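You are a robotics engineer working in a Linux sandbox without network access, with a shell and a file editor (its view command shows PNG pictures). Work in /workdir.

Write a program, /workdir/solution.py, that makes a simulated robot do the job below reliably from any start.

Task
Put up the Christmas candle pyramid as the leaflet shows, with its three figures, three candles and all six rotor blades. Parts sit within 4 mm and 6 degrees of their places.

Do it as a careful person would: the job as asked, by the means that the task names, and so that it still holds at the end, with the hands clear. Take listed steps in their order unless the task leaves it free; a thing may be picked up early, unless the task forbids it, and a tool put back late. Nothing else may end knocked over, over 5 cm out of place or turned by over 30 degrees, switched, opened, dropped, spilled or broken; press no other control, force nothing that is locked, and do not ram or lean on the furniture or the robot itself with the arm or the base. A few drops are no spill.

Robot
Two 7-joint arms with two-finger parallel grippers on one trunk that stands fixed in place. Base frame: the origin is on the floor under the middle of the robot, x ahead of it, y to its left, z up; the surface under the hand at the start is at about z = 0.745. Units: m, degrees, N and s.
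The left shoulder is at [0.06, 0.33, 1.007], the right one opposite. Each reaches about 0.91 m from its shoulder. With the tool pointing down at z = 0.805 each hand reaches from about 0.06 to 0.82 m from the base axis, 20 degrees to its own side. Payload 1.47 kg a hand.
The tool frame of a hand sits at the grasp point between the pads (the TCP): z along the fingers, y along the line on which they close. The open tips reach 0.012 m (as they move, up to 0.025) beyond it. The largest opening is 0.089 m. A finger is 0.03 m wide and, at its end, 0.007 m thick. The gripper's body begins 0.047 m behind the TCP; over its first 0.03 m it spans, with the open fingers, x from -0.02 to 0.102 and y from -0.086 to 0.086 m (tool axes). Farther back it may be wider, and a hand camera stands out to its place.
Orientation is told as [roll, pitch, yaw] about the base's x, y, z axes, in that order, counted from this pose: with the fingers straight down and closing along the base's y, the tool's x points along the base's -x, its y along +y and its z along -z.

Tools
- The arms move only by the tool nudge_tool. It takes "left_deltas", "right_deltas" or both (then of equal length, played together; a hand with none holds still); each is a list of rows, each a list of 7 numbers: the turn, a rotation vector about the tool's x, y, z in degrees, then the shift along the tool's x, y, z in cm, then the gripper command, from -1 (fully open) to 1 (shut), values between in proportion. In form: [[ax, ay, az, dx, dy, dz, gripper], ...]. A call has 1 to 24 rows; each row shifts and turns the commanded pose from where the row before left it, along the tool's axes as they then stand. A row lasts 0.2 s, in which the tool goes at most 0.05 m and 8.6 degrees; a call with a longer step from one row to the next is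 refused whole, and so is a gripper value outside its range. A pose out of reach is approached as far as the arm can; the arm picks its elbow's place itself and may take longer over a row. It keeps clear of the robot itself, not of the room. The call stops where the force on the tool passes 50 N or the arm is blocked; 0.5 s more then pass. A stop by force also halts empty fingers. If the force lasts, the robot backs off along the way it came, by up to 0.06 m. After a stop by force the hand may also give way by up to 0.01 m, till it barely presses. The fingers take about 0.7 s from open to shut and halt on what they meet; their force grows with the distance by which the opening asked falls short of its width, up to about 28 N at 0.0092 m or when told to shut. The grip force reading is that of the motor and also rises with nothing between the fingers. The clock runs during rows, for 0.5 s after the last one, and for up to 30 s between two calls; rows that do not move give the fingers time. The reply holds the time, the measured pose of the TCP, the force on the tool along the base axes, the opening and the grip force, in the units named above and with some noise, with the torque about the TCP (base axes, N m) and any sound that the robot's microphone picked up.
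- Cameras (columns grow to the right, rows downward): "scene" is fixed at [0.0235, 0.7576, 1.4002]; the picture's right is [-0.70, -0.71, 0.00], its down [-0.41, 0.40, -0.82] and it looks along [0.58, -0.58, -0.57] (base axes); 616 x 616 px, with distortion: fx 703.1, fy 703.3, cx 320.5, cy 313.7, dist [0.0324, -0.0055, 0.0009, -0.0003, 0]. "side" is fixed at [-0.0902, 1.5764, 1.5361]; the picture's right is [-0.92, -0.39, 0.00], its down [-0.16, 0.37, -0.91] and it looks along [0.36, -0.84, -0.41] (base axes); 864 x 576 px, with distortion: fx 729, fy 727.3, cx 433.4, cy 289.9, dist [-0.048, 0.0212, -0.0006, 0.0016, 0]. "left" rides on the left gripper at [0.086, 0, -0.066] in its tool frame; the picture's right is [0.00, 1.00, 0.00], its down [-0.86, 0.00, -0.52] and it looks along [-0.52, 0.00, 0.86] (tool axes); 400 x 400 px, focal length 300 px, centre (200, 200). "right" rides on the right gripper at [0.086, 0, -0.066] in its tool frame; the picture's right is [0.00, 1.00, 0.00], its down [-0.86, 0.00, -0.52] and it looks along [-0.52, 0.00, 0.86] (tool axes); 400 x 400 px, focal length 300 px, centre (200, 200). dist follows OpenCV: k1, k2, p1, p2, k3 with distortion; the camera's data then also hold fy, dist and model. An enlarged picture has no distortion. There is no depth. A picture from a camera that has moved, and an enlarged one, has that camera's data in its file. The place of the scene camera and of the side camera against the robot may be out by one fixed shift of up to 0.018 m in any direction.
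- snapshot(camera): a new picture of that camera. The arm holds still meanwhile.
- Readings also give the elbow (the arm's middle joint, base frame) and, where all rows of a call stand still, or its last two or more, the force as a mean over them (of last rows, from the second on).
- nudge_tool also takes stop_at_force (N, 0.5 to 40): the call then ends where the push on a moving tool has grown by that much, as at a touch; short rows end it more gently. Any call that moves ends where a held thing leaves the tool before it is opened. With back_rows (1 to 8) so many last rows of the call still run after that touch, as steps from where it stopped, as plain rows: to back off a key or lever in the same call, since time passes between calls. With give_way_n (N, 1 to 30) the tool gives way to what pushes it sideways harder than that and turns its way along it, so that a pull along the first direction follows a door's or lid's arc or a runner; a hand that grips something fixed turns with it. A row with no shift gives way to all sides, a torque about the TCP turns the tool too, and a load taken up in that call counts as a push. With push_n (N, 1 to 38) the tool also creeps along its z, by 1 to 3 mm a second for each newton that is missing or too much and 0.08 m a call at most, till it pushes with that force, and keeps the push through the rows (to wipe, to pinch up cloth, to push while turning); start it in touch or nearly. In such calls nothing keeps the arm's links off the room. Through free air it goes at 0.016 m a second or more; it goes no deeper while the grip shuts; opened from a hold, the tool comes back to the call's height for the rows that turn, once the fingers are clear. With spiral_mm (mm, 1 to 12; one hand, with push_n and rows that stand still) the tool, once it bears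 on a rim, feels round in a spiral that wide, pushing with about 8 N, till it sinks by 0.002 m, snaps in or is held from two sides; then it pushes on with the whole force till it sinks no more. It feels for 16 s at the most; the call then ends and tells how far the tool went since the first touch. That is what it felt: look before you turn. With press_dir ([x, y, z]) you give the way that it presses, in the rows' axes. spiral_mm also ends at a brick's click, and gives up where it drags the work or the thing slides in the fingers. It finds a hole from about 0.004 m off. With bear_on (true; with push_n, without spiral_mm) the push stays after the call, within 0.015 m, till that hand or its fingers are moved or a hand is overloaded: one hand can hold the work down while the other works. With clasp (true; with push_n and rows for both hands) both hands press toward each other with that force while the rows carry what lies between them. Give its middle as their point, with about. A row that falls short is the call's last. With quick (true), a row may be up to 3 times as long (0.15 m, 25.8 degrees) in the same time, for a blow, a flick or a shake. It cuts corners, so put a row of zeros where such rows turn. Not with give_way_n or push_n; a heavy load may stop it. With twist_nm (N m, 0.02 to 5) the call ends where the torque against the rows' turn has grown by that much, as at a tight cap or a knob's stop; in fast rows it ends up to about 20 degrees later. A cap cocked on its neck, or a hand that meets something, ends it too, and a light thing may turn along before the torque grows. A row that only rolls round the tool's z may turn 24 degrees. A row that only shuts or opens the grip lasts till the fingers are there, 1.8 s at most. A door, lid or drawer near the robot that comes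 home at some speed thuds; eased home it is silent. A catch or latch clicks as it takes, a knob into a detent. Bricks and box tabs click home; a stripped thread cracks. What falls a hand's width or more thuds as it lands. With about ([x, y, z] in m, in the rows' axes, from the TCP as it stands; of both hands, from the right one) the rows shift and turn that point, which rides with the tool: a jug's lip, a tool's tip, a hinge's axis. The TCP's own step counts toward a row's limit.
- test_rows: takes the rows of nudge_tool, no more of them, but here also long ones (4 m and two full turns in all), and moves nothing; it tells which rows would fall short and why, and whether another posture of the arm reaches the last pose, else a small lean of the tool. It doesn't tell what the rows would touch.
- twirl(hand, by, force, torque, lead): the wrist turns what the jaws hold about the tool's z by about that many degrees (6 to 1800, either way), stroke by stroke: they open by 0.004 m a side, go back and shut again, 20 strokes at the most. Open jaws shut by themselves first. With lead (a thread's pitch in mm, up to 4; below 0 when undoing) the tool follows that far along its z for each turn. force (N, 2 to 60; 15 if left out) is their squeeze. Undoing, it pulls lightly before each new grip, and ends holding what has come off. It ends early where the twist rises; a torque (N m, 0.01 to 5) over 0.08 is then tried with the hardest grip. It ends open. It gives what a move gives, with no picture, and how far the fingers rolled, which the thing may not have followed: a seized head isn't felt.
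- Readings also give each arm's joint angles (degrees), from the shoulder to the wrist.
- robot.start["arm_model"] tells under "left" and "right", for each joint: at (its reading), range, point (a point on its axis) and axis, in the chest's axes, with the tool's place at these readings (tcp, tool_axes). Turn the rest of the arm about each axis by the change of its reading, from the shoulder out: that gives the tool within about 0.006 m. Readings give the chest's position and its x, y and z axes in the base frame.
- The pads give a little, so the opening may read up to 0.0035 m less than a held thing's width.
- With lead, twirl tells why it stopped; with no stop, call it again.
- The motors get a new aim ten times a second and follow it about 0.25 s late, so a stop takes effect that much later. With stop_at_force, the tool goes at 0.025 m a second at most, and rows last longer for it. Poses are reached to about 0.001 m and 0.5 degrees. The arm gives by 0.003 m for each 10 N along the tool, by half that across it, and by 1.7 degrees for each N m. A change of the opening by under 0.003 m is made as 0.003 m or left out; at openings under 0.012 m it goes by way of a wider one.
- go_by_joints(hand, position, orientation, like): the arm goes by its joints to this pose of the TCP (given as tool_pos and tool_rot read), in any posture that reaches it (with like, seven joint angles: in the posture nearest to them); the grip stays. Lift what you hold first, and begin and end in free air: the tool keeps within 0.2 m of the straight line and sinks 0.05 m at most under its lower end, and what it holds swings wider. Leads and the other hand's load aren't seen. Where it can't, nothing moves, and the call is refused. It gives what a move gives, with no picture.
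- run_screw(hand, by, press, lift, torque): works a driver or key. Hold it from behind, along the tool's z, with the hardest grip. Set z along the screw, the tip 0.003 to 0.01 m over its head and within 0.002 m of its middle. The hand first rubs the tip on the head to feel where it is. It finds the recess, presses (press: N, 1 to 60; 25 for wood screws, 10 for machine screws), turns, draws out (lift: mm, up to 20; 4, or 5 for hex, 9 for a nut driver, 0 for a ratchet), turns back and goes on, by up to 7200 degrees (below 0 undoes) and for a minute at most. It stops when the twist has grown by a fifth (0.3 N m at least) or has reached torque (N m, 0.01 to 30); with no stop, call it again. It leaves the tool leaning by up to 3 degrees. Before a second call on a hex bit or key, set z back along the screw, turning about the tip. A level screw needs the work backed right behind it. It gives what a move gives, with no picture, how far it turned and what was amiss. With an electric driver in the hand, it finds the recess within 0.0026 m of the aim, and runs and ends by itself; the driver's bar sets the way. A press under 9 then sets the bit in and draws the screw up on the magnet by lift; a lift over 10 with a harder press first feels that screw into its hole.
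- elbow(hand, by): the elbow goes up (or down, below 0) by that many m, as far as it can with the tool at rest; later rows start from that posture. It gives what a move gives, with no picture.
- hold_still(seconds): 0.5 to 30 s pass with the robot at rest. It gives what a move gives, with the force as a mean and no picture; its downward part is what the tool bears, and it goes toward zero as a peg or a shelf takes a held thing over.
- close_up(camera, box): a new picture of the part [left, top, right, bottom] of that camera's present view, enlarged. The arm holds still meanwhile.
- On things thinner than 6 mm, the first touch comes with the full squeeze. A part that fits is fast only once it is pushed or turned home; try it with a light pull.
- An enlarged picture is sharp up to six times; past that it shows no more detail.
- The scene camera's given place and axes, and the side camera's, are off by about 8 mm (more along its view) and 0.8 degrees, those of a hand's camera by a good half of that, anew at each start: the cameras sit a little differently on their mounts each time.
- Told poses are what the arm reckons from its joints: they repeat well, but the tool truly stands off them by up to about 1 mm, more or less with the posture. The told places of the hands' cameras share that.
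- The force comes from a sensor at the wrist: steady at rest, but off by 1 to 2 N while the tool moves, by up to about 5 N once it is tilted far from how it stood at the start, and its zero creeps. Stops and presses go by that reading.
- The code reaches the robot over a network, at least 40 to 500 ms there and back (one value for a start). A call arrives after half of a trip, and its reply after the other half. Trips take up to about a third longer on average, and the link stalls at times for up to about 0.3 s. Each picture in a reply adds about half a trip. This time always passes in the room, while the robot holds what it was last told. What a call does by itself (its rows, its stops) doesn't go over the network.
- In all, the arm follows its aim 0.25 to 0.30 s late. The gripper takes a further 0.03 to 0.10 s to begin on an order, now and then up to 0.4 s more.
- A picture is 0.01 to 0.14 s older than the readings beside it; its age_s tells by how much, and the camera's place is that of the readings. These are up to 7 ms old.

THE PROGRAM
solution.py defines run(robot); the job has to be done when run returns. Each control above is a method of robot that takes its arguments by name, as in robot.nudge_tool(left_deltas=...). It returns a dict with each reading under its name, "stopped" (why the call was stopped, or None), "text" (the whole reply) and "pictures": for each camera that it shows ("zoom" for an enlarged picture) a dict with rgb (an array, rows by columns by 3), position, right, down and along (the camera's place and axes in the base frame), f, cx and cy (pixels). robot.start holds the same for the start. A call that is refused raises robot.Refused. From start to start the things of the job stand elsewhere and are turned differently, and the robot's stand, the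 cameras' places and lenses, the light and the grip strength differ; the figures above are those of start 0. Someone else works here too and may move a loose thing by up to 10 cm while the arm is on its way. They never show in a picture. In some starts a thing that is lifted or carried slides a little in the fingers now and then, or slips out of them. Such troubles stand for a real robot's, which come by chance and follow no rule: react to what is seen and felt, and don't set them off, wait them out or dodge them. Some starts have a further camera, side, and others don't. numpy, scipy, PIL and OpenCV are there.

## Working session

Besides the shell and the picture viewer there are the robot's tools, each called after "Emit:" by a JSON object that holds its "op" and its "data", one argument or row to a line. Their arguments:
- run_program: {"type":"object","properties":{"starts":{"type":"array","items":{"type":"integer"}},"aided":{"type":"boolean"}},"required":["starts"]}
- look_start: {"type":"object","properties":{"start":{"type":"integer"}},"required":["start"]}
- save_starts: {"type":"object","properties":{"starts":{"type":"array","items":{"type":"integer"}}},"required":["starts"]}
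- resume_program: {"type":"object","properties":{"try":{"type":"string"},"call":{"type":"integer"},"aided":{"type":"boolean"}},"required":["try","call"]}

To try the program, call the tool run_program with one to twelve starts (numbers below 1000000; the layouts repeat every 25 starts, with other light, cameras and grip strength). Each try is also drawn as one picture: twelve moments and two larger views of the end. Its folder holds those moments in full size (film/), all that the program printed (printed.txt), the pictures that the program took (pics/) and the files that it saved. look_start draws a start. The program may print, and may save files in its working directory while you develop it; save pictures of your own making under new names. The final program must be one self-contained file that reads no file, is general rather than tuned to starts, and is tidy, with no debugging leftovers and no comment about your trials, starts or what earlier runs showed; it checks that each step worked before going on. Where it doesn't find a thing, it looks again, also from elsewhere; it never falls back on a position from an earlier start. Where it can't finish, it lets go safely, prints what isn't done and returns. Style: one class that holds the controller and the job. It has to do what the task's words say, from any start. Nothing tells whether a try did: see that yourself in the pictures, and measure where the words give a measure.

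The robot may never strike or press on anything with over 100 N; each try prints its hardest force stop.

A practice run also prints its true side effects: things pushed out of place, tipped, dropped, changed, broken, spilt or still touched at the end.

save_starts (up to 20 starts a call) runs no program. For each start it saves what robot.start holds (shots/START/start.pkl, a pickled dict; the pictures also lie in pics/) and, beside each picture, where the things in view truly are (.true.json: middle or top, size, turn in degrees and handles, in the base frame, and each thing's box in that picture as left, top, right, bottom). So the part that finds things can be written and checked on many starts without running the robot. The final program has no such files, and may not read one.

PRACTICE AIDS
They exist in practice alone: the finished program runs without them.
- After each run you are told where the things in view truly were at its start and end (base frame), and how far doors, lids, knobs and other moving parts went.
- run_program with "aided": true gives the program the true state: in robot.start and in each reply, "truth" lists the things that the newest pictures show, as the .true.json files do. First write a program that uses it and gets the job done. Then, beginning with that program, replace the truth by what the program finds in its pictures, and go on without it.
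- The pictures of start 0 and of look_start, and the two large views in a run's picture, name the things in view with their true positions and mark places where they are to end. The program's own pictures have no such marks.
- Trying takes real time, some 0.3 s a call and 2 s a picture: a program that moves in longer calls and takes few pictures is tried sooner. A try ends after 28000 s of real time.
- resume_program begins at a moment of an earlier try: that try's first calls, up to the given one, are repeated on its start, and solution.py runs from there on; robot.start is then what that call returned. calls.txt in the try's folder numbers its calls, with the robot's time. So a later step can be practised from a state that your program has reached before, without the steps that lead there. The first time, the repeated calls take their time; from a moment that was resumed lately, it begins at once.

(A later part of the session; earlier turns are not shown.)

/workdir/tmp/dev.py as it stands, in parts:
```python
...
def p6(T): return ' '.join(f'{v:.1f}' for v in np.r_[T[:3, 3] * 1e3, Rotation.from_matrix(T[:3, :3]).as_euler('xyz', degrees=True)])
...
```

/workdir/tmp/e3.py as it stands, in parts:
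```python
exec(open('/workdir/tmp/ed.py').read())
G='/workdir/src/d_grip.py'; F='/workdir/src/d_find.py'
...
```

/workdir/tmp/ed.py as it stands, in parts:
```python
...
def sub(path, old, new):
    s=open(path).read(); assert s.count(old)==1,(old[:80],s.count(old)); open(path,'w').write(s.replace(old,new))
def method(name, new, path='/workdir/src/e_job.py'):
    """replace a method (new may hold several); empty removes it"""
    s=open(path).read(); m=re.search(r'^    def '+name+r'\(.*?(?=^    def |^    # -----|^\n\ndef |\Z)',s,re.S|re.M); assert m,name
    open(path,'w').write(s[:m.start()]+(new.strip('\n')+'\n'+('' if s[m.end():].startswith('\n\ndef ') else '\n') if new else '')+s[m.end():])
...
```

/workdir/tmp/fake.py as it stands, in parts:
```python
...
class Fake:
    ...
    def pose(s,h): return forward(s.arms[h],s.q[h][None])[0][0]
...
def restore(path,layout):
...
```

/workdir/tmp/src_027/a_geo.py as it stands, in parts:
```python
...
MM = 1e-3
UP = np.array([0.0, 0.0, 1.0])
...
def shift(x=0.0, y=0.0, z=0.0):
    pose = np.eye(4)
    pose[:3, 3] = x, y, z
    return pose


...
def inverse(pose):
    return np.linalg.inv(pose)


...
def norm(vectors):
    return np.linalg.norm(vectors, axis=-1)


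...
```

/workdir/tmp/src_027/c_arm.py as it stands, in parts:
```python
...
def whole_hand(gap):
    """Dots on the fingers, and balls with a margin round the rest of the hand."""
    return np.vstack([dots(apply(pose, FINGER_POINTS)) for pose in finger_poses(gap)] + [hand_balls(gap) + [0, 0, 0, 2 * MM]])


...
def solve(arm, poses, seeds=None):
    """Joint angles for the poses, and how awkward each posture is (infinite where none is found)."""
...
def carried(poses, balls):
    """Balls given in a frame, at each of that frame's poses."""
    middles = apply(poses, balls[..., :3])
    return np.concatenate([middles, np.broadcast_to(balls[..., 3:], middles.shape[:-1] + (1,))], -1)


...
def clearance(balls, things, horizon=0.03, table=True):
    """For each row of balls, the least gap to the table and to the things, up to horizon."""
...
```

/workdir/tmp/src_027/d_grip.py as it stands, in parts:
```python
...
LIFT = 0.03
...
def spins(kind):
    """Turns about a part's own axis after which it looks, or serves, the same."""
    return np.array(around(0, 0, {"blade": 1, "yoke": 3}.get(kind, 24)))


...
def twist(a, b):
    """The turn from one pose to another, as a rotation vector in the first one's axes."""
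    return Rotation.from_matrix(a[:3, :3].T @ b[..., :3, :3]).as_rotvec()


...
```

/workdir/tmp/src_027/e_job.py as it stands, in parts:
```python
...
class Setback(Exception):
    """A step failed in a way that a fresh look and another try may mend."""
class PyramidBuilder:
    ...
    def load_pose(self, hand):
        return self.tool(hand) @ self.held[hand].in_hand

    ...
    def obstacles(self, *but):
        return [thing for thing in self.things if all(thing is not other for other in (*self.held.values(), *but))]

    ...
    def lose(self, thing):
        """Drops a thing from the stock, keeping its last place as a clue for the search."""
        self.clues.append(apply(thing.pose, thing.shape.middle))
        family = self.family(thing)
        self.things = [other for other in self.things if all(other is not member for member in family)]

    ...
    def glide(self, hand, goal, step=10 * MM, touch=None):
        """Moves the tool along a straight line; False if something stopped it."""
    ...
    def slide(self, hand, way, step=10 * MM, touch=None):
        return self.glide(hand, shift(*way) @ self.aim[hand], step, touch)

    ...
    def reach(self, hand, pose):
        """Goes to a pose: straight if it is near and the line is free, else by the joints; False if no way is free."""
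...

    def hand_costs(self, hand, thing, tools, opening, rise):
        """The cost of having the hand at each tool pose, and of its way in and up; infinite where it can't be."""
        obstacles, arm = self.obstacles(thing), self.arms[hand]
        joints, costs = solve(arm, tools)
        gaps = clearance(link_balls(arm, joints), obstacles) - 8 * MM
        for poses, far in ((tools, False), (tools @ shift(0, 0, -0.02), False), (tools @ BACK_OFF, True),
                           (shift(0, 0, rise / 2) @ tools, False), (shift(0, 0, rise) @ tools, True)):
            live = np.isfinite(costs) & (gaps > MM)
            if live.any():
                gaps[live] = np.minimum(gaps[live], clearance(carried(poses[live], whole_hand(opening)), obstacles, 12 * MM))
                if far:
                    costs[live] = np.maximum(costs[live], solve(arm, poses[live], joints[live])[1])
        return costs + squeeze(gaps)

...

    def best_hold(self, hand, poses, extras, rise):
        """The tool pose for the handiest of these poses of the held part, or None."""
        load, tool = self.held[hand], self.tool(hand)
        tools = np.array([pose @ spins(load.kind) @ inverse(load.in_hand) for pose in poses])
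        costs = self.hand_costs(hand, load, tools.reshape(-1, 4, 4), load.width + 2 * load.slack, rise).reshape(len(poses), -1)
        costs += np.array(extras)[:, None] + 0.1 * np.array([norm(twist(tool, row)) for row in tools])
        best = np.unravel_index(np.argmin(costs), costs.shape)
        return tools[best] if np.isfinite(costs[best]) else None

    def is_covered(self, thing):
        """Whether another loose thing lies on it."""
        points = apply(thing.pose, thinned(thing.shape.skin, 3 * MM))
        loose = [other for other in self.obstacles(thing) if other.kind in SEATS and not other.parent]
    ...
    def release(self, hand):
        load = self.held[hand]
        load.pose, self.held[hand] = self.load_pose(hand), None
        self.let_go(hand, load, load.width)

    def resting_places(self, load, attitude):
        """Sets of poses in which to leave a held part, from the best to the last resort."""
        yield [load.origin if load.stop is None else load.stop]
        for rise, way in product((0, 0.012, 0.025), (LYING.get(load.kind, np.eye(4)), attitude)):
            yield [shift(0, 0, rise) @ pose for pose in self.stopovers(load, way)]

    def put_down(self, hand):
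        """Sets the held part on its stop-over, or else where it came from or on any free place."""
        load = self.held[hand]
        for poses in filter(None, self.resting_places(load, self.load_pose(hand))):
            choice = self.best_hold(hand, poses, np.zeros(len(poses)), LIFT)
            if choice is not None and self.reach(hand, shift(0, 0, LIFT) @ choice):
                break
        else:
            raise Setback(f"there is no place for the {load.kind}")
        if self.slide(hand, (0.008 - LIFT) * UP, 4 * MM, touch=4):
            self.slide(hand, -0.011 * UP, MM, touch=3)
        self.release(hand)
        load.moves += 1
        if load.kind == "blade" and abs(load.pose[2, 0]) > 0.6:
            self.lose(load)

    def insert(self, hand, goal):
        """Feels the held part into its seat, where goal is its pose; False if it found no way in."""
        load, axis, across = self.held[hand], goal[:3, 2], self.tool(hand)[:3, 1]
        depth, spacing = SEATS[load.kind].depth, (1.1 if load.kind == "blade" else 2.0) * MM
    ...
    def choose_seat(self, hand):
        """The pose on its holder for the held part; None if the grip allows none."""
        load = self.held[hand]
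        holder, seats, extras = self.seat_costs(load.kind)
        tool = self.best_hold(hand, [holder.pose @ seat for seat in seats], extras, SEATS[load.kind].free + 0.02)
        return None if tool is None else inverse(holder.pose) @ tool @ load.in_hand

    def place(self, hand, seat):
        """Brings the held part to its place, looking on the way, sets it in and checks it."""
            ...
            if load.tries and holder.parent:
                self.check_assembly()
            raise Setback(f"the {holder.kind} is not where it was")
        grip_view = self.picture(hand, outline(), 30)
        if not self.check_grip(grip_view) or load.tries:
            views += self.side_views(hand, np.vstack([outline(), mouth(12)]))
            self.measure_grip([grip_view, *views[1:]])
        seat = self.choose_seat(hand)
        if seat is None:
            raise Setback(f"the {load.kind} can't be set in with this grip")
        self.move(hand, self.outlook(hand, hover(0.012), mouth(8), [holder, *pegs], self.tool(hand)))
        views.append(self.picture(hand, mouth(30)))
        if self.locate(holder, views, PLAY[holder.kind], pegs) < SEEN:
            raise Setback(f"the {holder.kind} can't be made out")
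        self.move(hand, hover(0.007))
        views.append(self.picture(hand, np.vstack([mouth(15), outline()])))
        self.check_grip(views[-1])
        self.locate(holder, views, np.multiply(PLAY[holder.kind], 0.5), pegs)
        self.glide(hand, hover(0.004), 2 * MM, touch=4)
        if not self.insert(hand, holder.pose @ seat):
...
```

```bash
cd /workdir; cat tmp/ed.py; cat > tmp/e1.py <<'E'
exec(open('/workdir/tmp/ed.py').read())
sub(J,'''    def hand_costs(self, hand, thing, tools, opening, rise):
        """The cost of having the hand at each tool pose, and of its way in and up; infinite where it can't be."""''',
'''    def hand_costs(self, hand, thing, tools, opening, rise, leeway=0.0):
        """The cost of having the hand at each tool pose, and of its way in and up; infinite where it can't be."""''')
sub(J,'''            live = np.isfinite(costs) & (gaps > MM)
            if live.any():
                gaps[live] = np.minimum(gaps[live], clearance(carried(poses[live], whole_hand(opening)), obstacles, 12 * MM))
''','''            live = np.isfinite(costs) & (gaps > MM)
            if live.any():
                gaps[live] = np.minimum(gaps[live], clearance(carried(poses[live], balls), obstacles, 12 * MM) + leeway)
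''')
sub(J,'''        obstacles, arm = self.obstacles(thing), self.arms[hand]
        joints, costs = solve(arm, tools)
''','''        obstacles, arm, balls = self.obstacles(thing), self.arms[hand], whole_hand(opening)
        joints, costs = solve(arm, tools)
''')
method('best_hold','''    def best_hold(self, hand, poses, extras, rise):
        """The tool pose for the handiest of these poses of the held part, or None; a tight fit will do by now."""
        load, tool = self.held[hand], self.tool(hand)
        tools = np.array([pose @ spins(load.kind) @ inverse(load.in_hand) for pose in poses])
        for leeway in (0, 1.8 * MM):
            costs = self.hand_costs(hand, load, tools.reshape(-1, 4, 4), load.width + 2 * load.slack, rise, leeway)
            costs = costs.reshape(len(poses), -1) + np.array(extras)[:, None]
            costs += 0.1 * np.array([norm(twist(tool, row)) for row in tools])
            if np.isfinite(costs).any():
                return tools[np.unravel_index(np.argmin(costs), costs.shape)]
        return None
''')
method('put_down','''    def put_down(self, hand):
        """Sets the held part on its stop-over, or else where it came from or on any free place."""
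        load = self.held[hand]
        for poses in filter(None, self.resting_places(load, self.load_pose(hand))):
            choice = self.best_hold(hand, poses, np.zeros(len(poses)), LIFT)
            if choice is not None and self.reach(hand, shift(0, 0, LIFT) @ choice):
                if self.slide(hand, (0.008 - LIFT) * UP, 4 * MM, touch=4):
                    self.slide(hand, -0.011 * UP, MM, touch=3)
                missed_its_hole = poses[0] is load.origin and (self.tool(hand) - choice)[2, 3] > 4 * MM
                if not missed_its_hole:
                    break
                self.glide(hand, shift(0, 0, LIFT) @ choice, 4 * MM)
        else:
            raise Setback(f"there is no place for the {load.kind}")
        self.release(hand)
        load.moves += 1
        if load.kind == "blade" and abs(load.pose[2, 0]) > 0.6:
            self.lose(load)
''')
sub(J,'''            if seat is None:
                self.put_down(hand)
''','''            if seat is None:
                load.failures += load.stop is None
                self.put_down(hand)
''')
E
python3 tmp/e1.py; cat > tmp/t1.py <<'E'
exec(open('/workdir/tmp/fake.py').read())
for ck in (605,623,640,657):
    r,b=restore(f'/workdir/runs/027_start66/ck{ck}.pkl',66)
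    s=b.choose_seat('right'); print(ck, None if s is None else p6(s).round())
E
OMP_NUM_THREADS=1 python3 tmp/t1.py; cat src/a_geo.py
```

```text
import re
def sub(path, old, new):
    s=open(path).read(); assert s.count(old)==1,(old[:80],s.count(old)); open(path,'w').write(s.replace(old,new))
def method(name, new, path='/workdir/src/e_job.py'):
    """replace a method (new may hold several); empty removes it"""
    s=open(path).read(); m=re.search(r'^    def '+name+r'\(.*?(?=^    def |^    # -----|^\n\ndef |\Z)',s,re.S|re.M); assert m,name
    open(path,'w').write(s[:m.start()]+(new.strip('\n')+'\n'+('' if s[m.end():].startswith('\n\ndef ') else '\n') if new else '')+s[m.end():])
J='/workdir/src/e_job.py'
605 [ 9. 16. 14.  0.  0. 60.]
623 [ 9. 16. 14.  0.  0. 60.]
640 [ 9. 16. 14.  0.  0. 60.]
657 [ -9.  16.  14.   0.   0. 120.]
"""Puts up the candle pyramid in the leaflet's order, guided by the two hand cameras."""
from contextlib import suppress
from itertools import product
from types import SimpleNamespace as Record

import cv2
import numpy as np
from scipy.spatial.transform import Rotation

MM = 1e-3
UP = np.array([0.0, 0.0, 1.0])
TABLE = 0.745
HANDS = ("left", "right")


# ---------------------------------------------------------------- poses (4 x 4 matrices)

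def shift(x=0.0, y=0.0, z=0.0):
    pose = np.eye(4)
    pose[:3, 3] = x, y, z
    return pose


def turn(axis, degrees):
    pose = np.eye(4)
    pose[:3, :3] = Rotation.from_rotvec(np.radians(degrees) * np.eye(3)["xyz".index(axis)]).as_matrix()
    return pose


def screw(step):
    """The pose made of a shift (first three numbers) and a rotation vector (last three)."""
    pose = shift(*step[:3])
    pose[:3, :3] = Rotation.from_rotvec(step[3:]).as_matrix()
    return pose


def spun(point, degrees):
    """A turn about the upright through a point."""
    return shift(*point) @ turn("z", degrees) @ shift(*-point)


def inverse(pose):
    return np.linalg.inv(pose)


def apply(pose, points):
    return points @ np.swapaxes(pose[..., :3, :3], -1, -2) + (
        pose[:3, 3] if pose.ndim == 2 else pose[..., None, :3, 3])


def norm(vectors):
    return np.linalg.norm(vectors, axis=-1)


def unit(vectors):
    return vectors / np.maximum(norm(vectors), 1e-12)[..., None]


def angle_between(a, b):
    return np.degrees(np.arccos(np.clip(np.sum(unit(a) * unit(b), -1), -1, 1)))


def heading(vector):
    return np.degrees(np.arctan2(vector[..., 1], vector[..., 0]))


def polar(radius, degrees):
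    return radius * np.array([np.cos(np.radians(degrees)), np.sin(np.radians(degrees)), 0.0])


# ---------------------------------------------------------------- solids (given in mm)

def distance_field(outline):
    """Signed distance to a plane polygon, as a function of two coordinate arrays."""
    cell = max(0.06 * MM, float(np.ptp(outline, axis=0).max()) / 700)
    low = outline.min(0) - 12 * MM
    size = np.ceil((outline.max(0) + 12 * MM - low) / cell).astype(int)
    inside = np.zeros(size[::-1], np.uint8)
    cv2.fillPoly(inside, [np.round((outline - low) / cell * 16).astype(np.int32)], 1, shift=4)
    field = np.float16(cell * (cv2.distanceTransform(1 - inside, cv2.DIST_L2, 5)
                               - np.maximum(cv2.distanceTransform(inside, cv2.DIST_L2, 5) - 1, 0)))

    def distance(a, b):
        i, j = (a - low[0]) / cell, (b - low[1]) / cell
        near_i, near_j = np.clip(i, 0, size[0] - 1), np.clip(j, 0, size[1] - 1)
        return (field[(near_j + 0.5).astype(int), (near_i + 0.5).astype(int)]
                + cell * np.maximum(np.abs(i - near_i), np.abs(j - near_j)))
    return distance


def along(a, b, spacing):
    count = max(1, int(round(norm(b - a) / spacing)))
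    return a + (b - a) * ((np.arange(count) + 0.5) / count)[:, None]


def edge_rows(points, tangent, face_a, face_b):
    """Edge samples: place, direction and the two faces' normals (zero for a sharp edge)."""
    rows = np.stack(np.broadcast_arrays(points, tangent, face_a, face_b), -2).reshape(-1, 4, 3).copy()
    rows[angle_between(rows[:, 2], rows[:, 3]) > 32, 2:] = 0
    return rows


def lathe(profile, colour, pose=np.eye(4), spacing=MM):
    """A turned solid; its profile of (radius, height) runs from the axis round the outside back to it."""
    profile = np.array(profile, float) * MM
    field = distance_field(np.vstack([profile, profile[::-1] * [-1, 1]]))
    ways = unit(np.diff(profile, axis=0))
    normals = ways[:, ::-1] * [1, -1]

    def sweep(flat, angles):
        flat = np.reshape(flat, (-1, 1, 2))
        return np.stack(np.broadcast_arrays(flat[..., 0] * np.cos(angles), flat[..., 0] * np.sin(angles),
                                            flat[..., 1]), -1)

    def ring(radius, gap):
        return np.linspace(0, 2 * np.pi, max(8, int(2 * np.pi * radius / gap)), endpoint=False)

    edges, skin, meridians = [], [], np.radians(np.arange(0, 360, 6.0))
    for i, (a, b) in enumerate(zip(profile, profile[1:])):
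        if i:
            angles = ring(a[0], spacing)
            edges.append(edge_rows(sweep(a, angles), sweep([1, 0], angles + np.pi / 2),
                                   sweep(normals[i - 1], angles), sweep(normals[i], angles)))
        if abs(normals[i, 0]) > 0.1:
            edges.append(edge_rows(sweep(along(a, b, spacing), meridians), sweep(ways[i], meridians),
                                   sweep(normals[i], meridians - np.radians(3)),
                                   sweep(normals[i], meridians + np.radians(3))))
        skin += [sweep(p, ring(p[0], 2 * spacing))[0] for p in np.vstack([a, along(a, b, 2 * spacing)])]
    return solid(edges, skin, lambda p: field(np.hypot(p[..., 0], p[..., 1]), p[..., 2]), colour, pose)


def prism(outline, low, high, colour, pose=np.eye(4), spacing=MM):
    """A counter-clockwise outline, drawn out along z."""
    field = distance_field(np.array(outline, float) * MM)
    corners = np.pad(np.array(outline, float) * MM, ((0, 0), (0, 1)))
    low, high = low * MM, high * MM
    ways = unit(np.roll(corners, -1, 0) - corners)
    normals = np.cross(ways, UP)
    edges, skin = [], []
    for i, (a, b) in enumerate(zip(corners, np.roll(corners, -1, 0))):
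        for z, face in ((low, -UP), (high, UP)):
            edges.append(edge_rows(along(a, b, spacing) + z * UP, ways[i], normals[i], face))
        edges.append(edge_rows(along(a + low * UP, a + high * UP, spacing), UP, normals[i - 1], normals[i]))
        skin += [np.vstack([a, along(a, b, 2 * spacing)]) + z * UP
                 for z in np.linspace(low, high, 2 + int((high - low) / (2.5 * spacing)))]
    x, y = np.meshgrid(*[np.arange(a, b, 2 * spacing) for a, b in zip(corners.min(0)[:2], corners.max(0))])
    x, y = x[field(x, y) < 0], y[field(x, y) < 0]
    skin += [np.stack([x, y, np.full_like(x, z)], -1) for z in (low, high)]

    def distance(p):
        flat, tall = field(p[..., 0], p[..., 1]), np.maximum(low - p[..., 2], p[..., 2] - high)
        return np.hypot(np.maximum(flat, 0), np.maximum(tall, 0)) + np.minimum(np.maximum(flat, tall), 0)
    return solid(edges, skin, distance, colour, pose)


def solid(edges, skin, distance, colour, pose):
    edges, back = np.vstack(edges) @ pose[:3, :3].T, inverse(pose)
    edges[:, 0] += pose[:3, 3]
    return Record(edges=edges, skin=apply(pose, np.vstack(skin)), colour=colour,
                  distance=lambda p: distance(apply(back, p)))


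def rounded(corners, radii):
    """An outline with its corners rounded off."""
    corners, outline = np.array(corners, float), []
    for a, b, c, radius in zip(np.roll(corners, 1, 0), corners, np.roll(corners, -1, 0), radii):
        back, on = unit(a - b), unit(c - b)
        half = np.radians(angle_between(back, on)) / 2
        middle = b + unit(back + on) * radius / np.sin(half)
        first = heading(b + back * radius / np.tan(half) - middle)
        outline += [middle + polar(radius, first + step)[:2]
                    for step in np.linspace(0, 180 - 2 * np.degrees(half), 6)] if radius else [b]
    return outline


def box(x0, x1, y0, y1):
    return [(x0, y0), (x1, y0), (x1, y1), (x0, y1)]


def body(solids, holes=()):
    """Solids joined into one rigid body, less its holes."""
    def distance(p):
        depth = np.min([s.distance(p) for s in solids], 0)
        return np.max([depth] + [-h.distance(p) for h in holes], 0)

    edges = np.vstack([s.edges for s in (*solids, *holes)])
    skin = np.vstack([s.skin for s in solids])
    colours = np.concatenate([[s.colour] * len(s.skin) for s in solids])
    bare = np.abs(distance(skin)) < 0.3 * MM
    middle = (skin.min(0) + skin.max(0)) / 2
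    return Record(edges=edges[np.abs(distance(edges[:, 0])) < 0.3 * MM], skin=skin[bare], colours=colours[bare],
                  distance=distance, middle=middle, half=skin.max(0) - middle, radius=norm(skin - middle).max())


def thinned(points, cell):
    return points[np.unique(np.round(points / cell), axis=0, return_index=True)[1]]


# ---------------------------------------------------------------- pictures

def project(view, points):
    local = apply(inverse(view.pose), points)
    return view.f * local[..., :2] / np.maximum(local[..., 2:], 1e-3) + view.centre


def sample(image, pixels):
    """Interpolated image values at an array of (column, row)."""
    flat = pixels.reshape(-1, 2).astype(np.float32)
    grid = np.resize(flat, (-(-len(flat) // 1024), 1024, 2))
    values = cv2.remap(image, grid, None, cv2.INTER_LINEAR, borderMode=cv2.BORDER_REPLICATE)
    return values.reshape(-1, *image.shape[2:])[:len(flat)].reshape(pixels.shape[:-1] + image.shape[2:])


def framed(view, pixels, margin=2):
    return np.all((pixels > margin) & (pixels < np.array(view.rgb.shape[1::-1]) - 1 - margin), -1)


def hidden(points, eye, bodies):
    """Which points the (shape, pose) bodies hide from the eye."""
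    covered = np.zeros(len(points), bool)
    for shape, pose in bodies:
        start, end = apply(inverse(pose), points), apply(inverse(pose), eye)
        way = unit(end - start)
        nearest = np.sum((shape.middle - start) * way, 1)
        chord = np.sqrt(np.maximum(shape.radius ** 2 - norm(start + nearest[:, None] * way - shape.middle) ** 2, 0))
        gone, last = np.maximum(nearest - chord, 0.8 * MM), np.minimum(nearest + chord, norm(end - start))
        live = np.flatnonzero(~covered & (gone < last))
        while len(live):
            depth = shape.distance(start[live] + gone[live, None] * way[live])
            covered[live] = depth < -0.1 * MM
            gone[live] += np.maximum(depth, 0.8 * MM)
            live = live[~covered[live] & (gone[live] < last[live])]
    return covered


def visible_edges(view, shape, pose, others, most):
    """Points and directions of the edges of a body that the view should show."""
    eye = view.pose[:3, 3]
    sight = apply(inverse(pose), eye) - shape.edges[:, 0]
    edges = shape.edges[np.sum(shape.edges[:, 2] * sight, 1) * np.sum(shape.edges[:, 3] * sight, 1) <= 0]
    points, ways = apply(pose, edges[:, 0]), edges[:, 1] @ pose[:3, :3].T
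    # Edges that run away from the camera are foreshortened, and thinned out to match.
    luck = np.random.default_rng(0).random(len(points))
    keep = np.flatnonzero(framed(view, project(view, points))
                          & (luck < 1.2 * norm(np.cross(ways, unit(eye - points)))))
    keep = keep[np.linspace(0, len(keep) - 1, min(len(keep), most)).astype(int)]
    keep = keep[~hidden(points[keep], eye, [(shape, pose), *view.hand, *view.load, *others])]
    return points[keep], ways[keep]


def edge_strength(view, pixels, normals, reach):
    """How clearly an edge runs through each pixel offset along each normal (0 to 1)."""
    offsets = np.arange(-reach - 1, reach + 1.01, 0.5)
    lines = pixels[:, None] + offsets[:, None] * normals[:, None]
    aside = (normals[:, ::-1] * [1.5, -1.5])[:, None]
    left, middle, right = (sample(view.tone, lines + k * aside) for k in (-1, 0, 1))
    across = norm((left + middle + right)[:, 4:] - (left + middle + right)[:, :-4]) / 3
    strength = np.maximum(across - norm(left - right)[:, 2:-2], 0)
    around = cv2.dilate(across, np.ones((1, 5), np.uint8))
    clear = strength ** 2 / (strength ** 2 + 0.05 ** 2)
    return clear * (across / np.maximum(around, 1e-6)) ** 12 * framed(view, lines[:, 2:-2], 0)


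def fit(sights, pose, spread, frame=None, others=(), search=True):
    """Moves a rigid group until its edges lie on those in the pictures.

    sights lists (view, shape, the shape's pose in the group). spread tells how far the group may be
    off, along and about the axes of frame (mm, degrees). Returns the pose and the share of its edges
    that the pictures confirm.
    """
    if frame is None and sights:
        frame = shift(*apply(pose @ sights[0][2], sights[0][1].middle))
    scale = np.r_[np.multiply(spread[:3], MM), np.radians(spread[3:])]
    start, total, support, count = pose, np.zeros(6), 0.0, 0
    for stage, widths in enumerate(((2.5, 1.8, 1.3), (1.8, 1.3, 1.0, 0.8), (1.0, 0.8, 0.8))):
        slopes, tables = [], []
        for view, shape, offset in sights:
            points, ways = visible_edges(view, shape, pose @ offset, others, 500)
            if len(points):
                pixels = project(view, points)
                normals = unit(project(view, points + 1e-4 * ways) - pixels)[:, ::-1] * [1, -1]
                moved = [apply(frame @ screw(step) @ inverse(frame), points) for step in np.diag(scale) / 100]
                slopes.append(np.stack([np.sum((project(view, p) - pixels) * normals, 1) for p in moved], 1) * 100)
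                tables.append((view, pixels, normals))
        count = sum(map(len, slopes))
        if count < 25:
            return start, 0.0
        slope = np.vstack(slopes)
        reach = int(np.clip(2 * np.percentile(norm(slope), 80), 6, 90)) if search and not stage else 6
        table = np.vstack([edge_strength(*entry, reach) for entry in tables])
        offsets = np.arange(-reach, reach + 0.01, 0.5)
        step = best_guess(table, slope, reach) if search and not stage else np.zeros(6)
        for width in np.repeat(widths, 2):
            pull = table * np.exp(-0.5 * ((offsets - (slope @ step)[:, None]) / width) ** 2)
            mass = pull.sum(1)
            weighted = slope.T * (mass / (mass + 0.5) / (12 * width ** 2))
            step = np.linalg.solve(weighted @ slope + np.eye(6),
                                   weighted @ (pull @ offsets / np.maximum(mass, 1e-9)) - total)
        total += step
        pose = frame @ screw(step * scale) @ inverse(frame) @ pose
        support = (table * (np.abs(offsets - (slope @ step)[:, None]) < 1.1)).max(1).mean()
    return pose, support * min(1.0, count / 80)


def best_guess(table, slope, reach):
    """A random search, coarse to fine, for the step that puts most edges on strong ones."""
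    luck = np.random.default_rng(0)
    some = np.linspace(0, len(table) - 1, min(len(table), 220)).astype(int)
    table, slope = table[some], slope[some]
    best, scatter = np.zeros((1, 6)), 1.0
    axes, gains = np.linalg.svd(slope / np.sqrt(len(slope)), full_matrices=False)[:0:-1]
    for width in np.geomspace(max(reach / 9, 1.5), 1.2, 5):
        size = 2 * int(width * 1.5) + 1
        smooth = cv2.GaussianBlur(cv2.dilate(table, np.ones((1, size), np.uint8)), (0, 0), width * 1.4, sigmaY=0.01)
        smooth = np.pad(smooth, ((0, 0), (1, 1)))
        noise = luck.normal(size=(4000, 6)) * (scatter if len(best) == 1 else np.minimum(0.6, 1.2 * width / (gains + 1e-9)))
        steps = np.vstack([best, best[luck.integers(len(best), size=len(noise))] + noise @ axes])
        columns = np.clip(2 * (steps @ slope.T + reach) + 1.5, 0, smooth.shape[1] - 1).astype(int)
        score = smooth[np.arange(len(smooth)), columns].mean(1) - 0.006 * np.sum(steps ** 2, 1)
        best = steps[np.argsort(-score)[:25]]
    return best[0]
```

```bash
cd /workdir; cat src/b_parts.py src/d_find.py; awk 'length>120{print FILENAME":"FNR": "length}' src/*.py | wc -l; python3 -m pyflakes --version; python3 -m black --version; python3 -m pycodestyle --version
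```

```text
# ---------------------------------------------------------------- the kit (mm; z is up as each part ends)

def turned(outline, colour, pose=np.eye(4), spacing=MM):
    """A turned solid from the (radius, height) corners of its outside."""
    return lathe([(0, outline[0][1]), *outline, (0, outline[-1][1])], colour, pose, spacing)


def around(radius, height, count, first=0):
    return [turn("z", first + 360 * i / count) @ shift(radius * MM, 0, height * MM) for i in range(count)]


def tray(racks):
    rims = [(-135, -131, -130, 130), (131, 135, -130, 130), (-135, 135, -130, -126), (-135, 135, 126, 130)]
    return body([prism(box(-134, 134, -129, 129), 0, 6, "blue", spacing=3 * MM),
                 *[prism(box(*rim), 5, 9.5, "pale", spacing=2 * MM) for rim in rims],
                 *[prism(box(*rack[:4]), 5, rack[4], "pale", spacing=2 * MM) for rack in racks]])


FIGURE_FOOT = turned([(2.2, 0), (3, 0.8), (3, 8), (9, 8.01), (9, 11)], "pale")
SHAPES = {
    "plinth": body(
        [turned([(94.9, 0), (94.9, 16)], "dark", spacing=2 * MM),
         turned([(11, 15), (11, 18), (4, 18.01), (4, 25.8), (2.8, 27)], "brass", spacing=0.6 * MM),
         *[turned([(15, 15), (15, 18), (9.6, 18.01), (9.6, 31), (8.4, 31), (7.3, 29.8), (7.3, 18)], "brass", place,
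                  0.6 * MM) for place in around(77, 0, 3)]],
        [turned([(4.2, 4), (4.2, 15.1), (5.1, 16), (5.11, 17)], "", place, 0.6 * MM) for place in around(66, 0, 3, 60)]),
    "turntable": body(
        [turned([(48, 0), (48, 11), (11, 11.01), (11, 34), (6.4, 34), (5.2, 32.8), (5.2, 14)], "pale")],
        [turned([(3.25, 2), (3.25, 10.2), (4.1, 11), (4.11, 12)], "", place, 0.5 * MM) for place in around(32, 0, 3)]),
    "fir": body([FIGURE_FOOT, turned([(3.6, 10), (3.6, 16.1), (13.45, 16.11), (7, 28.8), (12, 28.81), (7, 41.5),
                                      (9.15, 41.51), (0.8, 60)], "green")]),
    "snowman": body([FIGURE_FOOT,
                     turned([(6, 10.8), (10, 13), (11.95, 16.3), (11.95, 25.8), (10.4, 28.8), (6.5, 31.3), (6.5, 34),
                             (9, 36.4), (9, 43), (7.3, 45.8), (5, 47)], "white"),
                     turned([(6.8, 31.2), (8.4, 32.5), (6.8, 33.9)], "red"),
                     turned([(9.45, 46.7), (9.45, 48.2), (5.9, 48.21), (6.45, 58)], "black")]),
    "candle": body([turned([(6.2, 0), (7, 0.8), (7, 51.8), (4, 54.8)], "red"), turned([(0.7, 54), (0.7, 60.5)], "white")]),
    "pillar": body([turned([(3.1, 0), (4, 0.9), (4, 10), (7, 10.01), (7, 23), (5, 25.8), (7, 29.5), (5.4, 33.5), (6.6, 51),
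                            (7, 72), (5.4, 94), (7, 98), (5, 101.7), (7, 104.5), (7, 117), (4, 117.01), (4, 126.1),
                            (3.1, 127)], "pale")]),
    "shaft": body([turned([(4, 0), (5, 1), (5, 111.5), (4.3, 112.2)], "dark"),
                   turned([(2.5, 111), (2.5, 122.2), (1.3, 123.4)], "steel", spacing=0.5 * MM)]),
    "yoke": body([turned([(15, 0), (15, 8)], "dark"), *[turned([(11, 0), (11, 8)], "dark", end) for end in around(66, 0, 3)],
                  *[prism(box(9, 61, -7.8, 7.8), 0, 8, "dark", arm) for arm in around(0, 0, 3)]],
                 [turned([(radius - 0.9, -1), (radius, 0), (radius, 8), (radius - 0.9, 9)], "", place, 0.6 * MM)
                  for radius, place in [(5.9, np.eye(4))] + [(4.5, end) for end in around(66, 0, 3)]]),
    "hub": body([turned([(28, 0), (28, 14), (6, 14.01), (4.9, 26), (7.9, 30), (7.9, 37), (2, 47)], "red")],
                [prism(box(-4.2, 4.2, -2.75, 2.75), -14, 0, "", slot, 0.5 * MM) for slot in around(18, 14, 6)]),
    "blade": body([prism(rounded([(24, -10.1), (96, -23.1), (96, 23.1), (24, 10.1)], [3, 12.2, 12.2, 3]), -1.05, 1.05,
                         "pale", shift(0, 0, 5.2 * MM) @ turn("x", 32)),
                   prism(box(-4.5, 29.5, -4.4, 4.4), 0, 10.3, "pale", spacing=0.5 * MM),
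                   prism(box(-3.95, 3.95, -2.4, 2.4), -11, 0.5, "pale", spacing=0.5 * MM)]),
    "frame tray": tray([(85, 115.5, -116, 116, 18)]),
    "blade tray": tray([(-117.6, -89.7, -120, 120, 15.5), (-49.6, 114.4, 96.2, 121.8, 20), (-49.6, 114.4, -26.3, -1.3, 20)]),
    "leaflet": body([prism(box(0, 2, -210.5, 210.5), 0, 313, "white", shift(0, 0, 3 * MM) @ turn("y", 29.5), 3 * MM)]),
}


# ---------------------------------------------------------------- finding things

# Ranges of (redness, yellowness, brightness) against the table's wood, in logarithmic units.
COLOURS = {
    "pale": [(-0.25, -0.055), (-0.12, 0.35), (-0.7, 9)], "dark": [(0.065, 0.25), (-0.25, 0.05), (-9, -0.1)],
    "red": [(0.2, 9), (-9, 0.15), (-9, 9)], "green": [(-9, -0.35), (-0.04, 0.3), (-9, 9)],
    "blue": [(-0.2, 0.0), (-0.55, -0.25), (-9, 0.1)], "white": [(-0.07, 0.03), (-0.25, -0.12), (0.05, 9)],
    "black": [(-0.12, 0.03), (-0.35, -0.12), (-9, 0.1)], "brass": [(-9, 0.1), (0.25, 9), (-9, 9)],
    "steel": [(-0.2, 0.1), (-0.4, 0.1), (-9, 9)]}
SIGHT_LINES = np.array([polar(np.sqrt(1 - z * z), 137.508 * i) + z * UP
                        for i, z in enumerate(np.linspace(-0.99, 0.99, 120))])
PROBES = 128
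FIXTURES = ("plinth", "frame tray", "blade tray", "leaflet")
KIT = dict.fromkeys(FIXTURES, 1) | {"turntable": 1, "hub": 1, "yoke": 1, "blade": 6, "candle": 3, "fir": 2, "snowman": 1,
                                    "pillar": 3, "shaft": 1}
RODS = ("candle", "pillar", "shaft")
FIGURES = ("snowman", "fir")
# The merit from which a find counts as sure; small and pale things show less of themselves.
SURE = dict.fromkeys(KIT, 0.14) | {"yoke": 0.12, "candle": 0.09, "fir": 0.1, "snowman": 0.09, "pillar": 0.06, "shaft": 0.125}
# The share of its edges that pictures must confirm for a thing to be there.
SEEN = 0.42
# The trays' racks: what they can hold, and where.
RACKS = [("frame tray", ("pillar", "shaft"), [shift(0.1003, y, 0.007) for y in np.linspace(-0.09, 0.09, 4)]),
         ("blade tray", ("candle", *FIGURES), [shift(-0.104, y, 0.0065) for y in np.linspace(-0.1035, 0.1035, 6)]),
         ("blade tray", ("blade",), [shift(x, y, 0.0207) @ turn("z", -90) @ turn("y", 3) @ turn("x", -3)
                                     for x, y in product((-0.034, 0.032, 0.098), (-0.014, 0.108))])]
# Turns after which a thing looks much the same, but is the other way round.
TWINS = {kind: shift(0, 0, 2 * height * MM) @ turn("x", 180)
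         for kind, height in (("blade", 5.2), ("candle", 27), ("shaft", 56))}


def make_view(rgb, pose, f, centre, tool, gap):
    """A picture with its camera, and the fingers and their load that hide part of it."""
    return Record(rgb=rgb, tone=cv2.GaussianBlur(np.log(rgb.astype(np.float32) + 25), (0, 0), 0.7), pose=pose, f=f,
                  centre=centre, tool=tool, gap=gap, hand=[(FINGER, tool @ side) for side in finger_poses(gap)], load=[])


def tints(view):
    red, green, blue = np.moveaxis(view.tone, -1, 0)
    return np.dstack([red - green - 0.65 * (green - blue), green - blue, (red + green + blue) / 3])


def table_tint(views):
    """The colour of the table's wood as a camera renders it."""
    values = np.vstack([tints(view)[::3, ::3].reshape(-1, 3) for view in views])
    return np.median(values[(np.abs(values[:, 0] - 0.07) < 0.1) & (np.abs(values[:, 1] - 0.27) < 0.17)], 0)


def blank(mask, view, points):
    """Clears the part of a mask that the points enclose."""
    points = points[apply(inverse(view.pose), points)[:, 2] > 0.01]
    if len(points):
        cv2.fillConvexPoly(mask, cv2.convexHull(project(view, points).astype(np.int32)), 0)


def study(view, wood):
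    """Gives a view its maps: colours, edges by direction (coarse to fine), and what the hand leaves free."""
    tint = tints(view) - wood
    colours = [np.exp(-0.5 * np.sum(((tint - np.clip(tint, *np.transpose(ranges))) / [0.025, 0.05, 0.15]) ** 2, -1))
               for ranges in COLOURS.values()]
    right, down = (cv2.Sobel(view.tone, cv2.CV_32F, *order) / 4 for order in ((1, 0), (0, 1)))
    slopes = [norm(right * np.sin(angle) - down * np.cos(angle)) for angle in np.arange(8) * np.pi / 8]
    peak = cv2.dilate(np.max(slopes, 0), np.ones((3, 3), np.uint8)) + 1e-6
    edges = []
    for across, lengthwise in zip(slopes, np.roll(slopes, 4, 0)):
        strength = np.maximum(across - 1.5 * lengthwise, 0) ** 2
        edges.append((strength / (strength + 0.06 ** 2) * (across / peak) ** 3).astype(np.float32))
    levels = []
    for width in (4, 2, 1):
        wide = [cv2.GaussianBlur(cv2.dilate(e, np.ones((2 * width - 1,) * 2, np.uint8)), (0, 0), 0.6 * width)
                for e in edges]
        levels.append([e - 0.6 * cv2.GaussianBlur(e, (0, 0), 3 + 3 * width) for e in wide])
    free = np.ones(view.rgb.shape[:2], np.uint8)
    knuckles = hand_balls(view.gap)[len(HAND_BALLS):].reshape(2, -1, 4)
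    for (_, pose), balls in zip(view.hand, knuckles[::-1]):
        rims = (balls[:, None, :3] + 1.4 * balls[:, None, 3:] * SIGHT_LINES).reshape(-1, 3)
        for points in (apply(pose, FINGER_POINTS), apply(view.tool, rims)):
            blank(free, view, points)
    for shape, pose in view.load:
        blank(free, view, apply(pose, shape.skin))
    free = cv2.erode(free, np.ones((7, 7), np.uint8), borderValue=0)
    view.maps = Record(colours=np.float16(colours), edges=np.float16(levels), free=free)


def explain(view, thing):
    """Takes the edges and the face of a known thing out of the search for others."""
    if thing.kind == "leaflet":
        blank(view.maps.free, view, apply(thing.pose, thing.shape.edges[:, 0]))
    points, ways = visible_edges(view, thing.shape, thing.pose, (), 3000)
    pixels = project(view, points)
    bins = heading(project(view, points + MM * ways) - pixels) / 22.5
    height, width = view.maps.free.shape
    for direction in range(8):
        x, y = np.round(pixels[np.abs((bins - direction + 4) % 8 - 4) < 1.4]).astype(int).T
        away = np.ones((height, width), np.uint8)
        away[y, x] = 0
        away = cv2.distanceTransform(away, cv2.DIST_L2, 3) - (3 if "tray" in thing.kind else 0)
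        for level, reach in zip(view.maps.edges, (5, 3.5, 2.5)):
            level[direction][away < reach] = 0
    for colour in set(thing.shape.colours):
        pixels = project(view, apply(thing.pose, thing.shape.skin[thing.shape.colours == colour]))
        x, y = np.round(pixels[framed(view, pixels)]).astype(int).T
        face = np.zeros((height, width), np.uint8)
        face[y, x] = 1
        chances = view.maps.colours[list(COLOURS).index(colour)]
        np.minimum(chances, 1 - 0.65 * cv2.dilate(face, np.ones((7, 7), np.uint8)), chances, casting="unsafe")


def main_colour(shape):
    names, counts = np.unique(shape.colours, return_counts=True)
    return names[np.argmax(counts)]


def probes(shape, lines):
    """Test points for each sight line: just outside the outline, on the faces, and on the edges (in pairs)."""
    if not hasattr(shape, "probes"):
        shape.probes = np.full((len(SIGHT_LINES), 4, PROBES, 3), np.nan, np.float32)
        shape.labels = np.full((len(SIGHT_LINES), 2, PROBES), list(COLOURS).index(main_colour(shape)))
    luck, alone = np.random.default_rng(0), [(shape, np.eye(4))]
    for line in np.unique(lines[np.isnan(shape.probes[lines, 0, 0, 0])]):
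        way = SIGHT_LINES[line]
        eye, edges = shape.middle + 2 * way, shape.edges
        weight = norm(np.cross(edges[:, 1], way)) * ((edges[:, 2] @ way) * (edges[:, 3] @ way) <= 0)
        edges = edges[luck.choice(len(edges), 3 * PROBES, p=weight / weight.sum())]
        halo = edges[:, 0] + unit(np.cross(edges[:, 1], way)) * luck.choice([-5 * MM, 5 * MM], (len(edges), 1))
        halo = halo[~hidden(halo - 2 * shape.radius * unit(eye - halo), eye, alone)]
        edges = edges[~hidden(edges[:, 0], eye, alone)]
        faces = luck.choice(len(shape.skin), 6 * PROBES)
        faces = faces[luck.random(len(faces)) < shape.distance(shape.skin[faces] + 1.5 * MM * way) / (1.5 * MM) + 0.02]
        faces = np.resize(faces[~hidden(shape.skin[faces], eye, alone)], PROBES)
        shape.probes[line] = [np.resize(points, (PROBES, 3))
                              for points in (halo, shape.skin[faces], edges[:, 0], edges[:, 0] + MM * edges[:, 1])]
        shape.labels[line, 1] = [list(COLOURS).index(colour) for colour in shape.colours[faces]]
    return shape.probes, shape.labels


def likeness(shape, poses, views, level):
    """How well the views show the shape at each of the poses, by its outline and its colours."""
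    count = PROBES >> (2 - level)
    sums, seen = np.zeros((2, len(poses), 3))
    middles = apply(poses, shape.middle[None])[:, 0]
    for view in views:
        sights, (height, width) = view.pose[:3, 3] - middles, view.maps.free.shape
        shown = np.flatnonzero(framed(view, project(view, middles), -view.f * shape.radius / norm(sights)[:, None]))
        for batch in np.array_split(shown, len(shown) // 3000 + 1):
            lines = np.argmax(np.sum(poses[batch, :3, :3] * sights[batch, :, None], 1) @ SIGHT_LINES.T, 1)
            points, labels = probes(shape, lines)
            points = apply(np.float32(inverse(view.pose) @ poses[batch]), points[lines, :, :count].reshape(-1, 4 * count, 3))
            scale = float(view.f) / np.maximum(points[..., 2], MM)
            x, y = (np.reshape(points[..., i] * scale + float(view.centre[i]), (-1, 4, count)) for i in (0, 1))
            way = (np.arctan2(y[:, 3] - y[:, 2], x[:, 3] - x[:, 2]) * (8 / np.pi) + 8.5).astype(np.int32) & 7
            spot = (np.clip(y[:, :3] + 0.5, 0, height - 1).astype(np.int32) * width
                    + np.clip(x[:, :3] + 0.5, 0, width - 1).astype(np.int32))
            free = view.maps.free.take(spot)
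            values = np.hstack([view.maps.colours.take(labels[lines, :, :count] * (height * width) + spot[:, :2]),
                                view.maps.edges[level].take(way[:, None] * (height * width) + spot[:, 2:])])
            sums[batch] += np.mean(np.float32(values) * free, 2)
            seen[batch] += np.mean(free, 2)
    halo, colour, edge = (sums / (seen + [0.01, 0.25, 0.25])).T
    return (edge + 0.06) * (colour + 0.25) * (1 - 0.7 * halo)


def region(centre, reach, ceiling=0.035, fallen=False):
    """Where to search: how far from a centre, how high above the table, and whether things may lie any way."""
    return Record(centre=centre, reach=reach, ceiling=ceiling, fallen=fallen)


def resting_turns(kind, count, fallen, luck):
    """Random ways in which a thing of that kind may stand or lie."""
    roll, pitch, lies = np.zeros(count), np.zeros(count), luck.random(count) < 0.6
    if kind == "blade":
        roll[lies] = luck.choice([-32, -32, -32, 148, 58, -122], lies.sum()) + luck.normal(0, 12, lies.sum())
        pitch[lies] = luck.uniform(-8, 14, lies.sum())
    elif kind in FIGURES:
        pitch[lies] = luck.uniform(60, 115, lies.sum())
    elif kind in RODS:
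        pitch[lies] = luck.normal(90, 6, lies.sum())
    elif kind not in FIXTURES:
        pitch[lies] = (135 if kind == "hub" else 25) * luck.random(lies.sum()) ** 3
    poses = np.tile(np.eye(4), (count, 1, 1))
    poses[:, :3, :3] = Rotation.from_euler("xyz", np.c_[roll, pitch, luck.uniform(0, 360, count)], degrees=True).as_matrix()
    if fallen and kind not in FIXTURES:
        poses[::2, :3, :3] = Rotation.from_quat(luck.normal(size=(len(poses[::2]), 4))).as_matrix()
    return poses


def plausibility(kind, poses):
    """A factor that marks down the tilts at which a thing seldom comes to rest."""
    tilt = angle_between(poses[..., :3, 2], UP)
    if kind == "blade":
        return np.where(tilt < 100, 1.0, 0.8)
    lying = (kind in FIGURES + RODS) & (tilt > 58) & (tilt < 120)
    return np.where((tilt < 9) | lying, 1.0, 0.65)


def lowest(shape, poses):
    """How far above the table the shape's lowest point is at each pose."""
    if not hasattr(shape, "hull"):
        shape.hull = shape.skin[np.unique(np.argmax(shape.skin @ np.vstack([SIGHT_LINES, -UP]).T, 0))]
    return (poses[..., 2, :3] @ shape.hull.T).min(-1) + poses[..., 2, 3] - TABLE


def first_poses(kind, views, count, where, luck):
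    """Resting poses that put a point of the thing on a pixel of its colour, near an edge."""
    shape, poses = SHAPES[kind], resting_turns(kind, count, where.fallen, luck)
    colour = main_colour(shape)
    weights = []
    for view in views:
        chance = np.float32(view.maps.colours[list(COLOURS).index(colour)]) ** 3
        # A patch far larger than the thing gets no more guesses than a patch of its size.
        size = int(4 * shape.radius * view.f / (view.pose[2, 3] - TABLE))
        weights.append(chance * view.maps.free * np.clip(np.float32(view.maps.edges[0]).max(0), 0.01, 0.3)
                       / (0.05 + cv2.blur(chance, (size, size))))
    weights = np.array(weights, float) + 1e-9
    index, y, x = np.unravel_index(luck.choice(weights.size, count, p=weights.ravel() / weights.sum()), weights.shape)
    heights = where.ceiling * luck.random(count) ** (1.5 if where.fallen else 3)
    poses[:, 2, 3] = (kind not in FIXTURES) * heights - lowest(shape, poses)
    points = apply(poses, luck.choice(shape.skin[shape.colours == colour], (count, 1)))[:, 0]
    for i, view in enumerate(views):
        mine, eye = index == i, view.pose[:3, 3]
        rays = np.c_[(np.c_[x[mine], y[mine]] - view.centre) / view.f, np.ones(mine.sum())] @ view.pose[:3, :3].T
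        poses[mine, :3, 3] += eye + rays * (points[mine, 2:] - eye[2]) / np.minimum(rays[:, 2:], -0.05) - points[mine]
    return poses


def candidates(kind, views, where, luck):
    """The likeliest poses of things of one kind in a region, bred from random guesses."""
    shape = SHAPES[kind]
    poses = first_poses(kind, views, 120000 if where.fallen else 30000, where, luck)
    tilts = 0.0 if kind in FIXTURES else 1.0
    for scatter, level, kept, brood in ((8, 0, 400, 16), (5, 0, 200, 24), (3.5, 0, 120, 30), (2.5, 1, 80, 40),
                                        (1.8, 1, 50, 50), (1.2, 1, 40, 60), (0.8, 2, 30, 60), (0, 2, 30, 0)):
        middles = apply(poses, shape.middle[None])[:, 0]
        lift = lowest(shape, poses)
        ahead = (norm(middles[:, :2]) > 0.36) & (middles[:, :2] @ unit(where.centre[:2]) > 0.22)
        near = np.flatnonzero(ahead & (norm((middles - where.centre)[:, :2]) < where.reach)
                              & (lift > -4 * MM) & (lift < where.ceiling))
        poses, middles = poses[near], middles[near]
        scores = likeness(shape, poses, views, level) * plausibility(kind, poses)
        order = np.argsort(-scores)[:40 * kept]
        niches = np.c_[middles[order, :2] / (8 * MM + 0.1 * shape.radius), 1.6 * poses[order, :3, 2]]
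        if kind == "blade" or kind in FIXTURES:
            niches = np.c_[niches, 1.6 * poses[order, :2, 0]]
        best = order[np.sort(np.unique(np.round(niches), axis=0, return_index=True)[1])[:kept]]
        if not brood or not len(best):
            return poses[best]
        parents, pivots = np.repeat(poses[best], brood, 0), np.repeat(middles[best], brood, 0)
        steps = luck.normal(0, scatter * MM, (len(parents), 6)) * luck.uniform(0.3, 1.2, (len(parents), 1))
        steps *= [1, 1, 0.2 + 0.6 * tilts, tilts, tilts, 1]
        turns = Rotation.from_rotvec(steps[:, 3:] * 1.5 / shape.radius).as_matrix()
        parents[:, :3, :3] = turns @ parents[:, :3, :3]
        parents[:, :3, 3] = (turns @ (parents[:, :3, 3] - pivots)[..., None])[..., 0] + pivots + steps[:, :3]
        poses = np.vstack([poses[best], parents])


def overlap(shape, pose, things):
    """The share of a shape's surface that lies on or inside other things."""
    points = apply(pose, shape.skin[::len(shape.skin) // 300 + 1])
    return np.mean(clearance(dots(points)[:, None], things, 0.01, table=False) < 1.0 * MM)


def appraise(kind, pose, views, known):
    """The thing that the views show near a guessed pose, with the merit of the find."""
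    shape, tilts = SHAPES[kind], 0.2 if kind in FIXTURES else 4
    sights = [(view, shape, np.eye(4)) for view in views
              if framed(view, project(view, apply(pose, shape.middle)), -view.f * shape.radius / 0.4)]
    pose, support = fit(sights, pose, (2, 2, 3, tilts, tilts, 3),
                        others=[(thing.shape, thing.pose) for thing in known if thing.kind not in FIXTURES])
    return Record(kind=kind, shape=shape, pose=pose, parent=None, seat=None, slack=SLACK,
                  failures=0, moves=0, spins=0, presses=0,
                  merit=support * likeness(shape, pose[None], views, 2)[0] * plausibility(kind, pose))


def detect(kind, views, where, known, count, luck):
    """About count things of one kind that the views show apart from the known ones, the clearest first."""
    shape, found, tried = SHAPES[kind], [], []
    for pose in candidates(kind, views, where, luck):
        if len(tried) < 3 + 2 * count and overlap(shape, pose, known + tried) < 0.45:
            tried.append(appraise(kind, pose, views, known))
    tried.sort(key=lambda thing: -thing.merit)
    if kind in TWINS:
        tried += [appraise(kind, thing.pose @ TWINS[kind], views, known) for thing in tried[:count + 1]]
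    for thing in sorted(tried, key=lambda thing: -thing.merit):
        borne = clearance(dots(apply(thing.pose, shape.skin)), known) < 12 * MM or lowest(shape, thing.pose) < 0.035
        if borne and overlap(shape, thing.pose, known + found) < 0.45 and lowest(shape, thing.pose) > -5 * MM:
            found.append(thing)
    return found


def in_racks(wanted, views, known):
    """Things of the wanted kinds that the views show in the racks of the known trays, the clearest first."""
    found = []
    for (holder, kinds, places), tray_seen in product(RACKS, known):
        for kind, place in product([kind for kind in kinds if kind in wanted], places if tray_seen.kind == holder else ()):
            thing = appraise(kind, tray_seen.pose @ place, views, known)
            off = inverse(tray_seen.pose @ place) @ thing.pose
            if thing.merit > 0.6 * SURE[kind] and norm(off[:3, 3]) < 6 * MM and angle_between(off[:3, 2], UP) < 8:
                found.append(thing)
    return sorted(found, key=lambda thing: -thing.merit)
31
python3.13: No module named pyflakes
python3.13: No module named black
python3.13: No module named pycodestyle
```

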